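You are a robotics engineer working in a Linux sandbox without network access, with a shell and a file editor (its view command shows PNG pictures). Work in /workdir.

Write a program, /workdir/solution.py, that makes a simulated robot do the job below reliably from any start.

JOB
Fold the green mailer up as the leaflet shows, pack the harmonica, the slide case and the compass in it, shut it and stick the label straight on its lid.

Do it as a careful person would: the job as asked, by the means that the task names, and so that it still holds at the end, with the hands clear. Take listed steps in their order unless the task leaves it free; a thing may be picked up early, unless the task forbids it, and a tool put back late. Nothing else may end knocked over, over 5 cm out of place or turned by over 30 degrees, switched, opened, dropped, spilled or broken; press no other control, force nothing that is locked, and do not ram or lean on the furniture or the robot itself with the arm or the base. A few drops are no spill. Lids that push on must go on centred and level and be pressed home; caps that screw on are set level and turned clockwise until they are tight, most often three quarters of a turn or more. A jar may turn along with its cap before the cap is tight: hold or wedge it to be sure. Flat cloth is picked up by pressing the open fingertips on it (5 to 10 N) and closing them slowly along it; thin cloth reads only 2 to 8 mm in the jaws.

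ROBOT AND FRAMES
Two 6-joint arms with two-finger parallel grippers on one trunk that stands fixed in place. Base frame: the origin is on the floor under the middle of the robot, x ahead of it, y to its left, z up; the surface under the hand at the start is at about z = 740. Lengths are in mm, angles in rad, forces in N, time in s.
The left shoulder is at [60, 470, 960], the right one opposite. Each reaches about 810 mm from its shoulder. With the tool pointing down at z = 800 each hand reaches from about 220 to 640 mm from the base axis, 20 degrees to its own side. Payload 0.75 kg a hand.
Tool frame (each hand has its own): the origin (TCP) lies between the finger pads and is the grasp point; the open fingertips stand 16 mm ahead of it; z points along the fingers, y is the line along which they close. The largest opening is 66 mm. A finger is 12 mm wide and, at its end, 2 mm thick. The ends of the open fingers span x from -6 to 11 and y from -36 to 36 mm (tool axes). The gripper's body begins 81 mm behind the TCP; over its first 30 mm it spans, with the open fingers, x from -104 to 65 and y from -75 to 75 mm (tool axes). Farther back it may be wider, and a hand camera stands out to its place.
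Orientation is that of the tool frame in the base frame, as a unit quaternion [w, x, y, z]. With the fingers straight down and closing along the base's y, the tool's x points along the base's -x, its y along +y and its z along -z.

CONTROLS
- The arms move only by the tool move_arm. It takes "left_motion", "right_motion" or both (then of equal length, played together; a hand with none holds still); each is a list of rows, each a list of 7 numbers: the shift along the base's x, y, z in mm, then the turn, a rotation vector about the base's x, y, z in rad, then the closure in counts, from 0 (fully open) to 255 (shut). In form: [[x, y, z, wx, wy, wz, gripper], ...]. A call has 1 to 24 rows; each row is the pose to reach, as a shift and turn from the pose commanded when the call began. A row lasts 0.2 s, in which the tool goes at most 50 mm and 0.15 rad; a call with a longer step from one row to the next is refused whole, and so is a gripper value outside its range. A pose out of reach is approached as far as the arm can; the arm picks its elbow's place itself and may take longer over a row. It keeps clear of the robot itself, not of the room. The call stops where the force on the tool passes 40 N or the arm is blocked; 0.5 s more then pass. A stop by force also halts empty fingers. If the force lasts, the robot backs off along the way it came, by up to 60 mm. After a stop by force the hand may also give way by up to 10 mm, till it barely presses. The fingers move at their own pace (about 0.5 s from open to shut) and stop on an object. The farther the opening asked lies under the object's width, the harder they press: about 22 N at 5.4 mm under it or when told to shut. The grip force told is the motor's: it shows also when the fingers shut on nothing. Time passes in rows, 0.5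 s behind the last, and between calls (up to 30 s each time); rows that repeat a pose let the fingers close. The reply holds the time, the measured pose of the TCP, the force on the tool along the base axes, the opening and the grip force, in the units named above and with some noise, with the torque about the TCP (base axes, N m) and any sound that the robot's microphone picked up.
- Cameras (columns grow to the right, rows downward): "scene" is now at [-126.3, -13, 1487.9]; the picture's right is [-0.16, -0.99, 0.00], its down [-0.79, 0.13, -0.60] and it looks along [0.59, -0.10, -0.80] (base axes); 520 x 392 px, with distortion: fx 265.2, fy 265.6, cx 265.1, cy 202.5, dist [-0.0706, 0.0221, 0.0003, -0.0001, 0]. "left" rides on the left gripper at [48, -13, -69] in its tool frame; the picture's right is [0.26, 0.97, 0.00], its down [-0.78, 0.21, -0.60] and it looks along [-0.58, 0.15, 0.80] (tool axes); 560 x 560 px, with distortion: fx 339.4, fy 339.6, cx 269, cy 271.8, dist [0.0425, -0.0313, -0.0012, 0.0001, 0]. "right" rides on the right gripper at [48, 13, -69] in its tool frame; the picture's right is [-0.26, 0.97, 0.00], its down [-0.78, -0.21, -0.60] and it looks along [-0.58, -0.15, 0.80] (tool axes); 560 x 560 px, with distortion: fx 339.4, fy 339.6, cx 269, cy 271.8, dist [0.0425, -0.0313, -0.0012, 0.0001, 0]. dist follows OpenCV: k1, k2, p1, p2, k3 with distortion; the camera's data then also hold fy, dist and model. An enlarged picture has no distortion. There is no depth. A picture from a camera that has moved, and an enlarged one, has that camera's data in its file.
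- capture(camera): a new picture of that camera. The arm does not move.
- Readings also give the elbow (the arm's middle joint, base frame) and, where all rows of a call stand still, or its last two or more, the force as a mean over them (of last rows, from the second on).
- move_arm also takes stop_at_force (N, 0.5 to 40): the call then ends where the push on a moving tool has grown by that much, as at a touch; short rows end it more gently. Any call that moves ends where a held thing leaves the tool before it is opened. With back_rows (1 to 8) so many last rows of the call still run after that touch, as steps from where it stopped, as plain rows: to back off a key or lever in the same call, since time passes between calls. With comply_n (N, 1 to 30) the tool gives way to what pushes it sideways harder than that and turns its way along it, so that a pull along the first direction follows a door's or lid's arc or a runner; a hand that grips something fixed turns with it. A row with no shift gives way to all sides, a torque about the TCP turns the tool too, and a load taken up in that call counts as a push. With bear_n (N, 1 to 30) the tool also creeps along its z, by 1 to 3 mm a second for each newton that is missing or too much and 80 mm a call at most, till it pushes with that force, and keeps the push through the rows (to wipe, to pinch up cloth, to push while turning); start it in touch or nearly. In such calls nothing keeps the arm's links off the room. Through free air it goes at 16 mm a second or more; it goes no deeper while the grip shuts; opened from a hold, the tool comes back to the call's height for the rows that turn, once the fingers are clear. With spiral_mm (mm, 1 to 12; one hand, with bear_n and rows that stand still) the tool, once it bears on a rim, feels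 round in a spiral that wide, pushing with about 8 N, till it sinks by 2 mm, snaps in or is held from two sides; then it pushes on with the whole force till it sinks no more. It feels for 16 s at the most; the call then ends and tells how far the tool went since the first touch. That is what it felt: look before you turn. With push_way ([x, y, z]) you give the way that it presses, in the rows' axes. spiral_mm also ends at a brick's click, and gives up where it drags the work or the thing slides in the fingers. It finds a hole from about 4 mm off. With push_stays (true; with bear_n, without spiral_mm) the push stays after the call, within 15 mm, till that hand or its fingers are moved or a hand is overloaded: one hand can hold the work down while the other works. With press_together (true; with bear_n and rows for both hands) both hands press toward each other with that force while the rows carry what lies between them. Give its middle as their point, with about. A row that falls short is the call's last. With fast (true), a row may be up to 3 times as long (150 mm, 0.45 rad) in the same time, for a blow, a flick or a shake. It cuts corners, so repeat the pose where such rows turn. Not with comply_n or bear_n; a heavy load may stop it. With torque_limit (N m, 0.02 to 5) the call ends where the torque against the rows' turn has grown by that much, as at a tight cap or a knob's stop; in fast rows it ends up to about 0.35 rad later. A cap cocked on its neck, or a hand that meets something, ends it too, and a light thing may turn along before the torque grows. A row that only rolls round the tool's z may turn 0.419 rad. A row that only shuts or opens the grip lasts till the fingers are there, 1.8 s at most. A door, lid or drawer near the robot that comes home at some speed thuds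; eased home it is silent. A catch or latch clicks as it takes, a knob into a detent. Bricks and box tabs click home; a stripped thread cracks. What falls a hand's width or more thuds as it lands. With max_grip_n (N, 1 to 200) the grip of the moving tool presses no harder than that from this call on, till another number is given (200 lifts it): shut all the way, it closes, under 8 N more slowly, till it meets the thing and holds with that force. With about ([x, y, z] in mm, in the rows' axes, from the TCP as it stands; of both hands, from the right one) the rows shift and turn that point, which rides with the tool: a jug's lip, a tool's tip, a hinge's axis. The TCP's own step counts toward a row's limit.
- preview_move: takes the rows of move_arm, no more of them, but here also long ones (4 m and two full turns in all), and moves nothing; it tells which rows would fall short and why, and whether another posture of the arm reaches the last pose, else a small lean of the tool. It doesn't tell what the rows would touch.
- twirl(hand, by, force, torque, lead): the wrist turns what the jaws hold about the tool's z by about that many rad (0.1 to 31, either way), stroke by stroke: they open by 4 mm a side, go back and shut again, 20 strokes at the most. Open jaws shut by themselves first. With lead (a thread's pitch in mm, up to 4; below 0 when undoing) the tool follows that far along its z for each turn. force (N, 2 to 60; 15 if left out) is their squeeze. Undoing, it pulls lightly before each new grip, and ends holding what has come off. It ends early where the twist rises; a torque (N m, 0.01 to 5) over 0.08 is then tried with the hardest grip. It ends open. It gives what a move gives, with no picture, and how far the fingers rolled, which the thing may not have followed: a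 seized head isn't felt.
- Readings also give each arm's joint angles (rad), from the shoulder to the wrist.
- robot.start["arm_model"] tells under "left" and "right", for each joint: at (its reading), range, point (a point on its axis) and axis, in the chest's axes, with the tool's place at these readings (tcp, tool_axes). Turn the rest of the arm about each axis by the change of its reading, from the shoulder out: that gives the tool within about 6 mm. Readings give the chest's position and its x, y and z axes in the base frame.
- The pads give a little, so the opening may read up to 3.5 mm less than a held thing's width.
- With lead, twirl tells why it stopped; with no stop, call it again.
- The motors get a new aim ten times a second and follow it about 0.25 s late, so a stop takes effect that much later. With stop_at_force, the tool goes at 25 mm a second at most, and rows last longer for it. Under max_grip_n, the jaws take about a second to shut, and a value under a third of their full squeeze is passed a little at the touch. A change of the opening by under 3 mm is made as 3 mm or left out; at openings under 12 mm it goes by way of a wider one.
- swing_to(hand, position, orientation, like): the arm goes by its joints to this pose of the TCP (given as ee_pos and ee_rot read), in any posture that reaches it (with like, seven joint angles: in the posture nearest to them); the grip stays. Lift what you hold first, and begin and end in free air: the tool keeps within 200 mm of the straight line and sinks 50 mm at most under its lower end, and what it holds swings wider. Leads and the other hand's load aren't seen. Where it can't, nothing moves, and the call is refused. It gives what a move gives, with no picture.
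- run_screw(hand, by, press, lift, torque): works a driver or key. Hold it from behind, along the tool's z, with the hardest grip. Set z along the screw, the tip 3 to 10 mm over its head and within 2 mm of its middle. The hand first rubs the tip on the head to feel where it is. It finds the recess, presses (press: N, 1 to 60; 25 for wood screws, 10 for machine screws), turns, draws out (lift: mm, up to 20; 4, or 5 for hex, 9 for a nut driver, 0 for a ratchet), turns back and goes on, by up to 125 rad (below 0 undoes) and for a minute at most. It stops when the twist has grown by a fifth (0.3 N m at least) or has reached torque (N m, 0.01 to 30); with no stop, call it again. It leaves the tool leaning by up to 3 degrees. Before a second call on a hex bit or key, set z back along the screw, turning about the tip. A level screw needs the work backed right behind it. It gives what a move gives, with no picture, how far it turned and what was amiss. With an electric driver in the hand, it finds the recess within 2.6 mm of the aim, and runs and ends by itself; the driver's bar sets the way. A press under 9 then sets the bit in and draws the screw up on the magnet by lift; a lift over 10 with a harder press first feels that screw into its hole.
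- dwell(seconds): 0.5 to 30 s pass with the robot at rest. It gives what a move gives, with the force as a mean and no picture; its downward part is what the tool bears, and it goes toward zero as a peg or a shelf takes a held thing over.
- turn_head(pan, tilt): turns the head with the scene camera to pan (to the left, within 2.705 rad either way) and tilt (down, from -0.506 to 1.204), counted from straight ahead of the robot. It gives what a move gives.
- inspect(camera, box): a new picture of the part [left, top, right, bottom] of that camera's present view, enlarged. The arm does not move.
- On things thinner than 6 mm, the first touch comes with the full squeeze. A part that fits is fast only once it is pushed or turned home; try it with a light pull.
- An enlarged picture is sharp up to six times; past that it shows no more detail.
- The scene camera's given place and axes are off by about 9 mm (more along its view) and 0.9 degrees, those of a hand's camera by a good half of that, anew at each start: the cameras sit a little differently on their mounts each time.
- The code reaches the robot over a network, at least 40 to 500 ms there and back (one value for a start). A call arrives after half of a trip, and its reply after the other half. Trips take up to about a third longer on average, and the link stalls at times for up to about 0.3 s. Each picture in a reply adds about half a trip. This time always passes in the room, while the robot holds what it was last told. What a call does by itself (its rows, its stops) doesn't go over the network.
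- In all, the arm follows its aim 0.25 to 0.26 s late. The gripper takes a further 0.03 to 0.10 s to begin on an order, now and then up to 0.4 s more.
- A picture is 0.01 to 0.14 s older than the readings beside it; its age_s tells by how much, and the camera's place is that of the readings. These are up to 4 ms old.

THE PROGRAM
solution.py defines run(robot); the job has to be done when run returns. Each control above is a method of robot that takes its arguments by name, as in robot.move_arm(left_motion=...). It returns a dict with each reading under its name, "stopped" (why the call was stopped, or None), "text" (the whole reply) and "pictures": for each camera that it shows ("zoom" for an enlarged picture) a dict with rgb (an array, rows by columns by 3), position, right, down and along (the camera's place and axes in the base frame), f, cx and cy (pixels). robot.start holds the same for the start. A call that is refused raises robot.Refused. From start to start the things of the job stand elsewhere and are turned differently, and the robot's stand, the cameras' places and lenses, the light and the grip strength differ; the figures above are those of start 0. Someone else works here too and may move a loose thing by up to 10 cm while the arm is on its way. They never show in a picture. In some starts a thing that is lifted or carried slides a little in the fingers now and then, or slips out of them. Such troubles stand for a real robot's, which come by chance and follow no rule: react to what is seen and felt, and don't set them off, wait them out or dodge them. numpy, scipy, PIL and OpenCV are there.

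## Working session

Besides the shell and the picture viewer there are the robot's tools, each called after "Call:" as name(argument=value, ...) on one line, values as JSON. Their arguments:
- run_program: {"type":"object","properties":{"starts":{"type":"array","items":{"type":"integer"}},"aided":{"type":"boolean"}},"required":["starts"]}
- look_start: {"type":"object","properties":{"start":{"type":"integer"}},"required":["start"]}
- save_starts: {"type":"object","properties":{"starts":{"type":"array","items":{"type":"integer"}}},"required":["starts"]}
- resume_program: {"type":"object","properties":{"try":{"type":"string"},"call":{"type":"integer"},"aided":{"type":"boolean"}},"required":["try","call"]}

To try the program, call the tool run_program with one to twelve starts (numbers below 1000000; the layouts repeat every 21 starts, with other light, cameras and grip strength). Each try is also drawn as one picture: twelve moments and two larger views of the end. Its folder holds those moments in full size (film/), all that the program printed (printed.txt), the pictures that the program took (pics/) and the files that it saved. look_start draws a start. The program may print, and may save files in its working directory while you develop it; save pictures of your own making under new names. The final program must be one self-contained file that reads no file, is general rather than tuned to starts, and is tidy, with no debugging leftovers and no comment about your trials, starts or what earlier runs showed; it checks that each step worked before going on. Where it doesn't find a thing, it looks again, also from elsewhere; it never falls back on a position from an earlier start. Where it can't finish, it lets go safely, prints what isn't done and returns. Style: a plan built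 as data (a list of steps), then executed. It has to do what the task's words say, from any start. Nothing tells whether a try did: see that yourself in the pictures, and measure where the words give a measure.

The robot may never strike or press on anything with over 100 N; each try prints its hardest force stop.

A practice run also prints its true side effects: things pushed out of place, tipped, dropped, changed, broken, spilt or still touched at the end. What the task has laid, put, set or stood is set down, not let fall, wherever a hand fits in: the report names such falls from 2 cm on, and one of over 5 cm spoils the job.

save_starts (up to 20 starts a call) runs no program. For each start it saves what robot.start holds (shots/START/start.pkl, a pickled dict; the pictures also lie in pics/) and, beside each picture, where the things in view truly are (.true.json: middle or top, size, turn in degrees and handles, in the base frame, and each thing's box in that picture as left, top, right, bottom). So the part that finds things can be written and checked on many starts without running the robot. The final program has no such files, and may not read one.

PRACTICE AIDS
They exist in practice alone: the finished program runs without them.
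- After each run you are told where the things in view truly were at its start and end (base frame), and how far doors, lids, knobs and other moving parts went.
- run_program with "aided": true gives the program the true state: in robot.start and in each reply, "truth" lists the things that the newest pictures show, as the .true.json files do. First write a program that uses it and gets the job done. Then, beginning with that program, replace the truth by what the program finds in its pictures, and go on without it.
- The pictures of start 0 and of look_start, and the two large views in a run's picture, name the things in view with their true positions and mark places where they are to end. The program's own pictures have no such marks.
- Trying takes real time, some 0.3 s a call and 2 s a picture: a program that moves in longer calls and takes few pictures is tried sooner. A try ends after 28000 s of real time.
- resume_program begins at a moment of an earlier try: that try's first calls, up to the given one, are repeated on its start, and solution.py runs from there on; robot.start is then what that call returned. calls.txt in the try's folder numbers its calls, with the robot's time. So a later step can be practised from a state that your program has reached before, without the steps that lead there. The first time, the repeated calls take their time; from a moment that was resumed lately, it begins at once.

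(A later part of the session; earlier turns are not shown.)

```bash
cd /workdir; cat src/50_job.py src/55_survey.py src/60_handling.py
```

```text
# ---------------------------------------------------------------- the robot at its table

class Job:
    """The robot and what it knows of the table. Aims are given in the mailer's frame, with x
    towards the side of the hand that they are for."""

    def __init__(self, robot):
        self.robot, self.rig = robot, Rig(robot)
        self.state = {"x": 350, "y": 0, "yaw": -90, **dict.fromkeys(FOLDS, 0)}
        self.scene, self.scene_error = None, np.zeros(6)
        self.things, self.leaflet, self.covered = {}, NO_POINTS, NO_POINTS
        self.load, self.taken_from = {LEFT: (), RIGHT: ()}, None

    @property
    def pose(self):
        return np.array([self.state["x"], self.state["y"], np.radians(self.state["yaw"])])

    @pose.setter
    def pose(self, pose):
        self.state.update(x=pose[0], y=pose[1], yaw=np.degrees(pose[2]))

    def overview(self):
        self.scene = self.robot.capture(camera="scene")["pictures"]["scene"]
        return nudged(self.scene, self.scene_error)

    def zoom(self, points, margin=30):
        """An enlarged scene picture of these points and margin mm around them."""
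        view = nudged(self.scene, self.scene_error)
        pixels = project(view, points)
        border = margin * view["f"] / np.linalg.norm(np.mean(points, 0) - view["position"])
        box = np.clip([pixels.min(0) - border, pixels.max(0) + border], 0, view["rgb"].shape[1::-1])
        reply = self.robot.inspect(camera="scene", box=[int(v) for v in box.ravel()])
        return nudged(reply["pictures"]["zoom"], self.scene_error)

    def hand_picture(self, side):
        arm = self.rig.arms[side]
        return hand_view(side, arm.joints, self.robot.capture(camera=HAND[side])["pictures"][HAND[side]], arm.errors)

    def search(self):
        """Find the mailer anew in the whole scene."""
        tracker = Tracker(self.overview())
        self.state = tracker.refine(tracker.jump(tracker.jump(self.state)), dict(x=30, y=30, yaw=10), (4, 4, 2, 1))

    def look(self, *changed, **spread):
        """Update the mailer's pose and folds. The changed folds may be anywhere; spread tells
        by how many degrees others may have moved."""
        standing = {wall: 3 for wall in ("front", "back") if self.state[wall] > 30}
        spread = {"x": 10, "y": 10, "yaw": 5, **standing, **dict.fromkeys(changed, 10), **spread}
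        for _ in range(3):
            tracker = Tracker(self.zoom(card_points(self.pose, self.state)), to_world(self.pose, self.covered))
            state = self.state
            for name in changed:
                state = tracker.scan(state, name, range(0, 190 if "roll" in name else 125, 8))
            state = tracker.refine(state, spread)
            if tracker.misfit(state) < .1:
                self.state = state
                return
            self.search()
        raise Failed("the mailer is not to be made out")

    def zoom_on(self, corners, height):
        return self.zoom(at_height(lattice(*np.transpose(corners), [0])[:, :2], TABLE + height), 0)

    def scan_table(self, find, height, first_areas):
        """What find(view, corners) gives first, in these areas and then all over the table."""
        tiles = [around((x, y), 190) for x in (370, 620) for y in (-400, 400, -150, 150, -600, 600)]
        for corners in [*first_areas, *tiles]:
            found = find(self.zoom_on(corners, height), corners)
            if found is not None:
                return found
        return None

    def locate_item(self, name):
        known = [self.things[n] for n in (name, "board") if n in self.things]
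        block = self.scan_table(lambda view, corners: find_item(view, name, corners, .72), BOARD_TOP,
                                [around(thing.pose, 180) for thing in known])
        if block is None:
            raise Failed(f"the {name} is not to be found")
        self.things[name] = block
        return block

    def locate_label(self):
        label = self.scan_table(find_label, FEEDER_SIZE[2], [around(self.things["feeder"].pose, 150)]
                                if "feeder" in self.things else [around((400, 330), 190)])
        if label is None:
            raise Failed("the label is not to be found")
        self.things["feeder"] = feeder_under(label)
        return label

    def locate_things(self):
        view = self.overview()
        self.leaflet, board = leaflet_points(view), find_board(view)
        if board:
            self.things["board"] = board
        self.locate_label()
        for name in ITEMS:
            self.locate_item(name)

    def surroundings(self):
        return np.vstack([self.leaflet, *[thing.points() for thing in self.things.values()]])

    def obstacles(self):
        return np.vstack([card_points(self.pose, self.state), self.surroundings()])

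    def go(self, side, aim, bent_up=False):
        """Take a hand through free air to an aim in the base frame."""
        stops = Router(self.rig, side, self.obstacles(), self.load[side]).route(postures(side, aim)[bent_up])
        for start, end in zip(stops, stops[1:]):
            for joints in np.linspace(start, end, int(abs(end - start).max() / .9) + 2)[1:]:
                self.rig.swing(side, joints)

    def park(self, *sides):
        for side in sides or HAND:
            if np.linalg.norm(self.rig.arms[side].aim.tip - home(side).tip) > 1:
                self.go(side, home(side))

    def travel(self, side, aim, bent_up=False, pose=None):
        self.go(side, aim.based(self.pose if pose is None else pose, side), bent_up)

    def confirm(self):
        """Make sure that the mailer has not been moved."""
        before = self.pose
        self.look()
        demand(np.linalg.norm((self.pose - before) * [1, 1, 100]) < 12, "the mailer was moved")

    def hover(self, aims):
        for side, aim in aims.items():
            self.travel(side, aim)
        self.confirm()

    def here(self, side):
        return self.rig.arms[side].aim.seen_from(self.pose, side)

    def together(self, ways, pose=None, **options):
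        pose = self.pose if pose is None else pose
        return self.rig.move({side: [aim.based(pose, side) for aim in aims] for side, aims in ways.items()}, **options)

    def move(self, side, *aims, **options):
        return self.together({side: aims}, **options)

# ---------------------------------------------------------------- step: get to know the room

Viewpoint = namedtuple("Viewpoint", "swivel tilt roll ahead aside distance")
VIEWPOINTS = [Viewpoint(*v) for v in (
    (20, 15, 0, 60, 80, 330), (70, 10, -50, 0, 40, 300), (80, 35, 40, 60, 60, 260), (45, 0, 70, 40, 100, 330),
    (90, 25, -100, 20, 120, 260), (60, 30, 0, -20, 150, 220), (30, 20, -130, 40, 120, 300))]


def view_aim(side, pose, view):
    axes = rot_z(side * view.swivel) @ rot_y(-view.tilt) @ rot_z(-side * view.roll) @ DOWN
    target = np.array([pose[0] + view.ahead, pose[1] - side * view.aside, TABLE])
    tip = target - axes @ (view.distance * unit([-.35, -.1 * side, .93]) + [48, 0, -69] - TIP)
    tip[0] = max(tip[0], 290)
    inward = unit((shoulder(side) - tip) * [1, 1, 0])
    aims = [Aim(tip + d * inward, axes) for d in range(0, 200, 10)]
    return next((aim for aim in aims if freedom(side, [aim]) > 14), None)


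def survey(job):
    """Find the blank and the things, and learn the arms' and cameras' errors from views of the blank."""
    job.park(RIGHT, LEFT)
    job.rig.read(job.robot.turn_head(pan=0.0, tilt=.95))
    job.search()
    job.look()
    job.locate_things()
    first_pose, sightings = job.pose, []
    for side in HAND:
        arm = job.rig.arms[side]
        for viewpoint in VIEWPOINTS:
            aim = view_aim(side, job.pose, viewpoint)
            if aim is None:
                continue
            job.go(side, aim)
            view = job.robot.capture(camera=HAND[side])["pictures"][HAND[side]]
            match = match_outline(hand_view(side, arm.joints, view, arm.errors), job.pose, (.08, 15))
            if match:
                sightings.append((side, arm.joints, view, match))
                job.pose = solve_errors(job.rig, sightings, job.pose, first_pose)
        job.park(side)
        if sum(s[0] == side for s in sightings) < 4:
            raise Failed("too few views of the blank")
    pose, job.pose = job.pose, first_pose
    job.look()
    if np.linalg.norm((job.pose - first_pose) * [1, 1, 200]) > 3:
        raise Failed("the blank was moved")
    job.pose = pose
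    for _ in range(2):
        match = match_outline(job.zoom(card_points(pose, {})), pose, (.02, 10))
        if match is None:
            raise Failed("the blank is not to be made out")
        job.scene_error = job.scene_error + match.change
    job.locate_things()


# ---------------------------------------------------------------- holding and moving the mailer

SQUARE = -np.pi / 2
ACROSS, DEEP = np.eye(3)[:2]


def leaning(azimuth, tilt, roll):
    """Fingers down, with the hand's body tilted towards an azimuth and rolled about the fingers."""
    return rot_z(azimuth) @ rot_y(tilt) @ tool_axes(-UP, -DEEP) @ rot_z(roll)


def sideways(tilt, bracket_in_front=False):
    """Fingers down and closing across the mailer, with the hand's body tilted to the right."""
    return leaning(0, tilt, -90 if bracket_in_front else 90)


def by_finger(point, axes, width, towards, force=(0, 0, 0)):
    """The aim that puts at a point the one fingertip which lies towards that side of the hand."""
    return Aim(point - axes[:, 1] * np.sign(axes[:, 1] @ towards) * width / 2, axes, width, force)


def on_card(x, y, axes):
    """The shut fingertips in touch with card that lies on the table."""
    return Aim(np.array([x, y, CARD + 6 * abs(axes[2, 0]) + 2 * abs(axes[2, 1])]), axes, 0)


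def press_on(job, aims, force, approach=100 * UP):
    """Bring each hand down on its aim and keep it pressing."""
    job.hover({side: aim.shifted(approach) for side, aim in aims.items()})
    job.together({s: [a.shifted(.7 * approach), a.shifted(.06 * approach)] for s, a in aims.items()})
    job.together({s: [a, a.pushing(-force * UP)] for s, a in aims.items()}, step=3)
    job.confirm()


def lift_off(job, *sides, approach=100 * UP):
    eased = {side: job.here(side).pushing((0, 0, 0)) for side in sides}
    job.together({side: [aim, aim.shifted(approach)] for side, aim in eased.items()})


def wrist_bend(job, side, aims):
    """Whether these aims are better reached with the wrist bent up."""
    based = [aim.based(job.pose, side) for aim in aims]
    return bool(freedom(side, based, True) > freedom(side, based, False))


UNDER_LID = np.array([0, -45, 130])
FLOOR_BRACE = Aim(np.array([0, -6, 4.0]), rot_x(12) @ sideways(0, True), OPEN)


def sliding_grips(job):
    """Where to press to slide the mailer, how hard and from where to come. Two hands can turn it.
    With things in it, it is not pressed but pinched by its front wall."""
    if job.state["lid"] > 70:
        return {RIGHT: Aim(np.array([0, 0, 60.0]), leaning(0, 20, 0), OPEN)}, 14, 70 * UP
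    if len(job.covered):
        return {RIGHT: Aim(np.array([24, -56.5, 40]), rot_x(10) @ leaning(0, 0, 0), 24)}, 0, 70 * UP
    if max(job.state["left outer"], job.state["right outer"]) > 15:
        return {RIGHT: FLOOR_BRACE}, 22, UNDER_LID
    x, y = (75, 70) if job.state["back"] < 10 else (125, -10)
    return {side: on_card(x, y, rot_z(side * (-90 - job.state["yaw"])) @ sideways(25)) for side in HAND}, 12, 90 * UP


class Crowding:
    """Rates places of the mailer by how close they bring it, and hands at work on it, to the
    things, the trunk and the ends of the joints. The work is a list of (side, aims)."""

    def __init__(self, job, work):
        self.work, self.tree = work, cKDTree(job.surroundings())
        self.card = to_local(job.pose, card_points(job.pose, job.state))[::2]
        aims = [aim.mirrored(side) for side, aims in work for aim in aims]
        self.centres = np.vstack([a.tip + (hand_balls(a.width)[:, :3] - TIP) @ a.axes.T for a in aims])
        self.radii = np.tile(hand_balls(0)[:, 3], len(aims))

    def of_card(self, pose):
        return max(0, 15 - self.tree.query(to_world(pose, self.card), distance_upper_bound=15)[0].min()) ** 2

    def __call__(self, pose):
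        room = (free_room(self.tree, to_world(pose, self.centres)) - self.radii).min()
        free = min(max(freedom(side, [a.based(pose, side) for a in aims], bent_up) for bent_up in (False, True))
                   for side, aims in self.work)
        return self.of_card(pose) + max(0, 12 - room) ** 2 + max(0, 12 - free) ** 2


def slide_mailer(job, goal, crowding):
    grips, force, approach = sliding_grips(job)
    start, middle = job.pose, (job.pose + goal) / 2
    detours = [np.r_[middle[:2] + (dx, dy), yaw] for dx in (0, -30) for dy in (0, -30, 30)
               for yaw in (middle[2], start[2], goal[2])]
    path = min((np.vstack([np.linspace(start, via, 5)[:-1], np.linspace(via, goal, 5)]) for via in detours),
               key=lambda poses: sum(map(crowding.of_card, poses)) + np.linalg.norm(poses[4] - middle) / 3)
    press_on(job, grips, force, approach)
    if not force:
        job.move(RIGHT, grips[RIGHT].opened(0), hold=3, max_grip_n=18)
    ways = {}
    for side, grip in grips.items():
        tips = np.array([grip.based(pose, side).tip for pose in path])
        ways[side] = [Aim(b, grip.based(start, side).axes, None, force * (.3 * unit(b - a + 1e-6 * UP) - UP))
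                      for a, b in zip(tips, tips[1:])]
    job.rig.move(ways, step=10)
    job.pose = goal
    if not force:
        job.move(RIGHT, grips[RIGHT], hold=2, max_grip_n=200)
    lift_off(job, *grips, approach=approach)
    job.park()


def make_room(job, *work):
    """With the hands out of the way, see where the mailer is, and slide it to where there is room
    for the work."""
    job.park()
    for _ in range(4):
        job.look()
        crowding, turnable = Crowding(job, work), len(sliding_grips(job)[0]) == 2
        askew = turnable and abs(job.pose[2] - SQUARE) > np.radians(6)
        if not askew and crowding(job.pose) < 20:
            return
        places = lattice(range(345, 420, 10), range(-120, 121, 10), [SQUARE if turnable else job.pose[2]])
        costs = [crowding(place) + np.linalg.norm(place - job.pose) / 20 for place in places]
        if not askew and min(costs) > .6 * crowding(job.pose) - 10:
            return
        slide_mailer(job, places[np.argmin(costs)], crowding)
    raise Failed("the mailer does not slide to a free place")
```

```bash
cd /workdir; cat src/65_walls.py src/70_sides.py
```

```text
# ---------------------------------------------------------------- steps: front wall, back wall, ears

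class Flat(namedtuple("Flat", "hinge outward length axes")):
    """A panel that lies on the table, and the open hand whose outer finger works at its cut edge."""

    def at(self, angle, beyond=0, off=-1, press=0, lift=0, width=OPEN):
        cos, sin = cos_sin(angle)
        along, normal = cos * self.outward + sin * UP, cos * UP - sin * self.outward
        point = [*self.hinge, CARD / 2 + 6 * abs(self.axes[2, 0])] + (self.length + beyond) * along + off * normal
        return by_finger(point, self.axes, width, self.outward, lift * normal - press * along)


def pry(job, side, flat, top, press, seconds):
    """Stand a finger on the table, press it against the cut edge and take the edge up along its arc."""
    beside = flat.at(0, 8)
    job.travel(side, beside.shifted(70 * UP))
    job.move(side, beside.shifted(50 * UP), beside.shifted(6 * UP))
    job.move(side, beside, beside.pushing(-5 * UP), step=2.5)
    job.move(side, flat.at(0, 6, press=2, lift=-4), flat.at(0, press=press, lift=-4), step=2.5)
    job.move(side, *[flat.at(a, press=np.interp(a, (0, 40), (press, min(press, 9))), lift=1) for a in np.linspace(0, top, 9)], step=4)
    job.rig.wait(seconds)
    job.move(side, flat.at(.7 * top, press=4), flat.at(.5 * top, 4), flat.at(.4 * top, 14), step=10)


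FRONT_WALL = Flat((20, -56.5), -DEEP, 58.8, rot_x(12) @ leaning(0, 0, 180))
FRONT_HOLD = on_card(-10, 19, leaning(32, 38, -150))
BACK_EAR = Flat((95, 82), ACROSS, 53, sideways(10))
BACK_HOLD = on_card(0, 20, leaning(-78, 28, -170))
FLOOR_HOLD = on_card(34, -2, leaning(-70, 18, -158))


def behind_front(angle, force=0):
    """The outer finger behind the front wall, with its tip well past the wall's edge."""
    beyond, off, press, width = (np.interp(angle, (0, 12, 30, 60, 90, 120), values) for values in (
        (-1, -2, -5, -7, -8, -8), (-1, -9, -9, -6, -2, -2), (1.7, 1.7, 1.2, .6, 0, 0), (66, 66, 66, 60, 40, 20)))
    return FRONT_WALL.at(angle, beyond, off, force * press, force, width)


def nipping(tilt, down=0, width=61):
    """The inner fingertip on the floor beside the front crease, the outer one at the wall's cut edge."""
    return by_finger(np.array([45, -53, 4.0]), rot_x(-tilt) @ leaning(0, 0, 180), width, DEEP, -down * UP)


def front_work():
    return [(RIGHT, [nipping(10), nipping(32)]), (LEFT, [FRONT_HOLD]),
            (RIGHT, [behind_front(angle) for angle in (12, 90, 140)])]


def square_blank(job):
    make_room(job, *front_work())


def nip_front(job):
    """Squeeze the wall's edge against a finger that presses on the floor, and roll the hand about that finger."""
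    start = nipping(-2.5, 0, OPEN)
    job.hover({RIGHT: start.shifted(70 * UP)})
    job.move(RIGHT, start.shifted(45 * UP), start.shifted(6 * UP))
    job.confirm()
    job.rig.settle(RIGHT)
    job.move(RIGHT, start, start.pushing(-19 * UP), step=2.5)
    job.move(RIGHT, nipping(-2.5, 19, 63).opened(50), hold=4, max_grip_n=11)
    job.move(RIGHT, *[nipping(tilt, 19).opened(50) for tilt in (8, 20, 32)], turn=.06)
    job.rig.wait(12)
    job.move(RIGHT, nipping(17, 8).opened(50), turn=.06)
    job.move(RIGHT, nipping(17, 8).opened(OPEN), hold=1, max_grip_n=200)
    job.move(RIGHT, nipping(10).shifted(-8 * DEEP + 5 * UP).opened(OPEN), nipping(0).shifted(-15 * DEEP + 70 * UP).opened(OPEN),
             step=12)


def raise_front(job):
    make_room(job, *front_work())
    if job.state["front"] < 9:
        nip_front(job)
        job.state["front"] = 15
        job.park()
        job.look("front")
        demand(job.state["front"] >= 9, "the front wall did not come up")
    press_on(job, {LEFT: FRONT_HOLD}, 21)
    start = job.state["front"]
    job.travel(RIGHT, behind_front(start).shifted(50 * UP - 12 * DEEP))
    job.move(RIGHT, behind_front(start).shifted(-12 * DEEP), step=12)
    job.move(RIGHT, *[behind_front(a, 4) for a in np.linspace(start, 140, 14)], step=6)
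    job.rig.wait(20)
    job.move(RIGHT, *[behind_front(a) for a in np.linspace(130, 68, 5)], step=10)
    job.move(RIGHT, job.here(RIGHT).shifted(60 * UP))
    job.state["front"] = 80
    lift_off(job, LEFT)
    job.park()
    job.look("front")
    demand(job.state["front"] > 70, "the front wall does not stand")


def round_back(angle, swing, dip, width, x, radius=43, force=(0, 0, 0)):
    """The jaws round the back wall's right end, with the lower finger behind it."""
    rot, shift = fold_frames({"back": angle})["back"]
    (cos_swing, sin_swing), (cos_dip, sin_dip) = cos_sin(swing), cos_sin(dip)
    axes = (rot_x(-max(0, angle - 125) / 2) @ rot
            @ tool_axes([-cos_dip * cos_swing, -cos_dip * sin_swing, -sin_dip], UP))
    point = rot @ [x, 56.5 + radius, 0 if width else CARD / 2] + shift
    return Aim(point + axes[:, 1] * width / 2, axes, width, rot @ force)


def pinching_back(angle, down=0):
    return round_back(angle, 34, (85 - angle) / 10, 0, 82).pushing(-down * UP)


UNDER_BACK_EAR = [round_back(0, 0, 30, OPEN, x, radius).shifted(z * UP)
                  for x, radius, z in ((175, 35, 110), (160, 35, 30), (145, 38, 5))]


def back_work():
    return [(RIGHT, [BACK_EAR.at(0, 8)]), (LEFT, [BACK_HOLD]),
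            (RIGHT, [*UNDER_BACK_EAR, round_back(65, 10, 16, 45, 96), pinching_back(85), pinching_back(146)])]


def raise_back(job):
    """The lid hangs on the back wall's edge, so a finger gets under the wall by way of its ear."""
    make_room(job, *back_work())
    press_on(job, {LEFT: BACK_HOLD}, 18)
    for press in (9, 11, 8):
        if max(job.state["back"], job.state["right back ear"]) < 13:
            pry(job, RIGHT, BACK_EAR, 60, press, 6)
            job.move(RIGHT, BACK_EAR.at(26, 35).shifted(70 * UP))
            job.look("right back ear")
    demand(max(job.state["back"], job.state["right back ear"]) >= 13, "the back ear did not come up")
    job.travel(RIGHT, UNDER_BACK_EAR[0], wrist_bend(job, RIGHT, back_work()[-1][1]))
    job.move(RIGHT, *UNDER_BACK_EAR, step=20)
    job.rig.settle(RIGHT)
    job.move(RIGHT, round_back(0, 0, 30, OPEN, 110, 40).shifted(3 * UP),
             round_back(4, 0, 30, OPEN, 98, force=(-3, 0, 1)), step=6)
    job.move(RIGHT, round_back(20, 0, 28, 60, 96, force=(-2, 0, 5)), round_back(65, 10, 16, 45, 96, force=(-2, 0, 5)),
             step=6, turn=.06)
    job.rig.wait(5)
    job.move(RIGHT, round_back(22, 0, 22, 45, 100), round_back(22, 0, 22, 45, 82, 41), step=8, turn=.08)
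    job.move(RIGHT, *[round_back(*shape, 82, force=(0, 0, 2.5)) for shape in (
        (45, 6, 20, 40), (60, 15, 14, 35), (75, 26, 6, 28), (85, 34, 0, 22))], step=6, turn=.06)
    job.move(RIGHT, pinching_back(85), hold=4, max_grip_n=22)
    job.state.update({"back": 82, "right back ear": 10})
    demand(1.5 < job.rig.arms[RIGHT].width < 7, "the back wall is not between the fingers")
    job.move(RIGHT, pinching_back(85, 8))
    lift_off(job, LEFT, approach=70 * UP)
    job.park(LEFT)
    job.move(RIGHT, *[pinching_back(a, np.interp(a, (120, 146), (8, 13))) for a in np.linspace(85, 146, 8)],
             step=6, turn=.06)
    job.rig.wait(20)
    job.move(RIGHT, *[pinching_back(a, 5) for a in np.linspace(140, 88, 5)], pinching_back(87), step=6, turn=.06)
    job.move(RIGHT, pinching_back(87).opened(30), hold=1, max_grip_n=200)
    job.move(RIGHT, job.here(RIGHT).backed(90))
    job.park()
    job.look("back", "right back ear", lid=3)
    demand(job.state["back"] > 70, "the back wall does not stand")


class Tab(namedtuple("Tab", "name y tilt azimuths force")):
    """An ear or a wing. The shut fingers push it round at y, and swing between two azimuths."""

    def behind(self, state, angle, out=36, off=-4, push=0):
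        name = part(RIGHT, self.name)
        rot, shift = fold_frames({**state, name: angle})[name]
        return Aim(rot @ [PANELS[name].hinge[0] + out, self.y, CARD / 2 + off] + shift,
                   leaning(np.interp(angle, (-10, 152), self.azimuths), self.tilt, 0), 0,
                   push * self.force * (rot[:, 2] - .5 * (angle < 60) * rot[:, 0]))


EARS = [Tab("back ear", 80, 55, (16, -17), 0), Tab("front ear", -80, 45, (-14, 5), 0)]
WINGS = [Tab("wing", 160, 55, (16, -16), 3)]
OVERFOLD = 152


def fold_tabs(job, side, tabs, hold, force, approach):
    """Fold a side's ears or its wing so far that they spring back to a right angle."""
    make_room(job, (-side, [hold]), *[(side, [tab.behind(job.state, a, 45, -14) for a in (-10, 140)]) for tab in tabs])
    press_on(job, {-side: hold}, force, approach)
    for tab in tabs:
        start = job.state[part(side, tab.name)]
        if start > 80:
            continue
        clear = tab.behind(job.state, start - 10, 45, -14)
        job.travel(side, clear.shifted(55 * ACROSS + 70 * UP), wrist_bend(job, side, [clear, tab.behind(job.state, 140)]))
        job.move(side, clear.shifted(35 * ACROSS + 40 * UP), clear)
        job.move(side, *[tab.behind(job.state, a, push=1) for a in np.linspace(start, OVERFOLD, 11)], step=9)
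        job.rig.wait(16)
        clear = tab.behind(job.state, 75, off=-14)
        job.move(side, *[tab.behind(job.state, a) for a in np.linspace(OVERFOLD, 85, 4)], clear,
                 clear.shifted(50 * ACROSS + 55 * UP), step=14)
        job.state[part(side, tab.name)] = 90
    lift_off(job, -side, approach=approach)
    job.park()
    names = [part(side, tab.name) for tab in tabs]
    job.look(*names, front=6, back=6)
    demand(min(job.state[name] for name in names) > 78, "the card springs back too far")


def fold_ears(job, side):
    fold_tabs(job, side, EARS, FLOOR_HOLD, 15, 110 * UP)


def fold_wing(job, side):
    fold_tabs(job, side, WINGS, FLOOR_BRACE, 22, UNDER_LID)


# ---------------------------------------------------------------- steps: the side walls

SIDE_WALL = Flat((159.6, 0), ACROSS, 61, sideways(10))


def on_end(z, width=OPEN, down=0):
    """The flanks of the open fingers on the top edges of the ears, or on the finished side wall."""
    return Aim(np.array([88, 0, z]), leaning(0, 65, 0), width, -down * UP)


def inner_wall_back(folds, depth, off=-2):
    """The point depth mm from the inner wall's crease, and the way to push there. The folds are
    those of the outer wall, the rim and the inner wall."""
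    cos, sin = cos_sin(np.cumsum([*folds, 90]))
    ways = np.array([cos, np.zeros(4), sin])
    return ways @ [58, 6.8, depth, off] + [98.2, 0, CARD / 2], ways[:, -1]


def lifting(point, way, lean, force=0, width=OPEN):
    """The outer fingertip at a point, pushing that way."""
    return by_finger(np.array(point), sideways(lean), width, ACROSS, force * way)


def rolling(point, way, lean, force, width):
    """The inner fingertip at a point, pushing that way."""
    return by_finger(point - 3 * DEEP, rot_x(12) @ sideways(lean, True), width, -ACROSS, force * way)


def astride(z, lean, width, force=(0, 0, 0), x=100):
    """The jaws round the side wall, with the outer fingertip on its outside."""
    return by_finger(np.array([x, -3, z]), rot_x(12) @ sideways(lean, True), width, ACROSS, force)


UNDER_EDGE = [lifting((232, 0, 4), UP, 18), lifting((211, 0, 4), UP, 20), lifting((208, 0, 22), UP, 27, 1)]
STANDING_UP = [lifting(*inner_wall_back(folds, depth), lean, force) for folds, depth, lean, force in (
    ((25, 5, 22), 46, 35, 2), ((45, 8, 22), 37, 40, 2), ((70, 8, 20), 18, 48, 2), ((88, 8, 18), 7, 52, 3))]
CREASING = [lifting(*inner_wall_back((90, rim, 20), depth), 52, force, width)
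            for rim, depth, force, width in ((20, 8, 9, OPEN), (45, 10, 11, 56), (75, 11, 12, 30))]


def crease_side(job, side):
    """Stand the outer wall up and push close beside the rim, which folds the rim's outer crease first."""
    outer, roll = part(side, "outer"), part(side, "roll")
    make_room(job, (-side, [FLOOR_HOLD]), (side, [SIDE_WALL.at(0, 8), *UNDER_EDGE, *STANDING_UP, *CREASING]))
    press_on(job, {-side: FLOOR_HOLD}, 20, 110 * UP)
    job.travel(side, SIDE_WALL.at(15, 25).shifted(50 * UP))
    for top, press in ((40, 8), (46, 11), (50, 12)):
        if job.state[outer] + job.state[roll] < 9:
            pry(job, side, SIDE_WALL, top, press, 3)
            job.move(side, SIDE_WALL.at(15, 25).shifted(30 * UP))
            job.look(roll)
    demand(job.state[outer] + job.state[roll] >= 9, "the side wall's edge did not come up")
    job.move(side, UNDER_EDGE[0].shifted(8 * UP), step=12)
    job.move(side, *UNDER_EDGE, step=5)
    job.move(side, *STANDING_UP[:2], step=7)
    job.move(side, *STANDING_UP[2:], step=7); peek(job, '90')
    job.move(side, CREASING[0], step=3); peek(job, 'c0'); job.move(side, CREASING[1], step=3); peek(job, 'c1'); job.move(side, CREASING[2], step=3); peek(job, 'creased')
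    job.rig.wait(12)
    job.move(side, lifting(*inner_wall_back((85, 50, 20), 13), 52, 0, 45), lifting(*inner_wall_back((50, 35, 15), 13, -8), 52), step=8)
    job.move(side, job.here(side).backed(40).shifted(40 * UP))
    job.state.update({outer: 50, roll: 60})
    job.look(outer, roll)


def lock_side(job, side):
    """Roll the inner wall in, pinch both walls together and rock the hand till the tabs click home."""
    outer, roll = part(side, "outer"), part(side, "roll")
    lift_off(job, -side, approach=110 * UP)
    if job.state[part(-side, "roll")] > 150:
        press_on(job, {-side: on_end(63, 36)}, 10, 50 * UP)
    else:
        job.travel(-side, on_end(120))
        job.move(-side, on_end(110), on_end(72), step=20)
        job.move(-side, on_end(62), on_end(60, OPEN, 8), step=3)
        job.move(-side, on_end(51, 36, 8), step=1.5)
        job.state.update(front=88, back=88)
        peek(job, 'on ears')

    def inside(folds, lean, width, force=2, off=-2):
        return rolling(*inner_wall_back(folds, 44, off), lean, force, width)

    job.travel(side, inside((45, 30, 15), 14, 40, 0, -25).shifted(30 * UP))
    job.move(side, inside((45, 30, 15), 14, 40, 0, -15), inside((70, 45, 18), 18, 60), inside((90, 55, 20), 20, OPEN), step=8)
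    job.move(side, inside((90, 85, 25), 18, 56), step=6); peek(job, 'level')
    job.move(side, astride(16, 12, 43, x=101), astride(13, 5, 32, x=101), step=4, turn=.05); peek(job, '32')
    job.move(side, astride(14, 5, 24), step=2); peek(job, '24')
    said = job.move(side, astride(16, 5, 12).opened(0), step=2, hold=5, max_grip_n=200); peek(job, 'shut')
    for lean in (5, -2, -8, -14):
        if "click" not in said:
            said = job.move(side, astride(16, lean, 10, -8 * UP).opened(0), hold=1, turn=.03); peek(job, str(lean))
    job.state.update({outer: 90, roll: 180})
    job.move(side, astride(16, 0, 10).opened(0), turn=.05)
    job.move(side, astride(16, 0, 10).opened(34), hold=2)
    job.move(side, job.here(side).backed(85), step=15)
    lift_off(job, -side, approach=60 * UP)
    job.park()
    job.look(outer, roll, **{part(-side, ear.name): 5 for ear in EARS})
    demand(job.state[outer] > 80 and job.state[roll] > 160, "the side wall's tabs did not take")
    job.state.update({outer: 90, roll: 180, **{part(side, ear.name): 90 for ear in EARS}})
```

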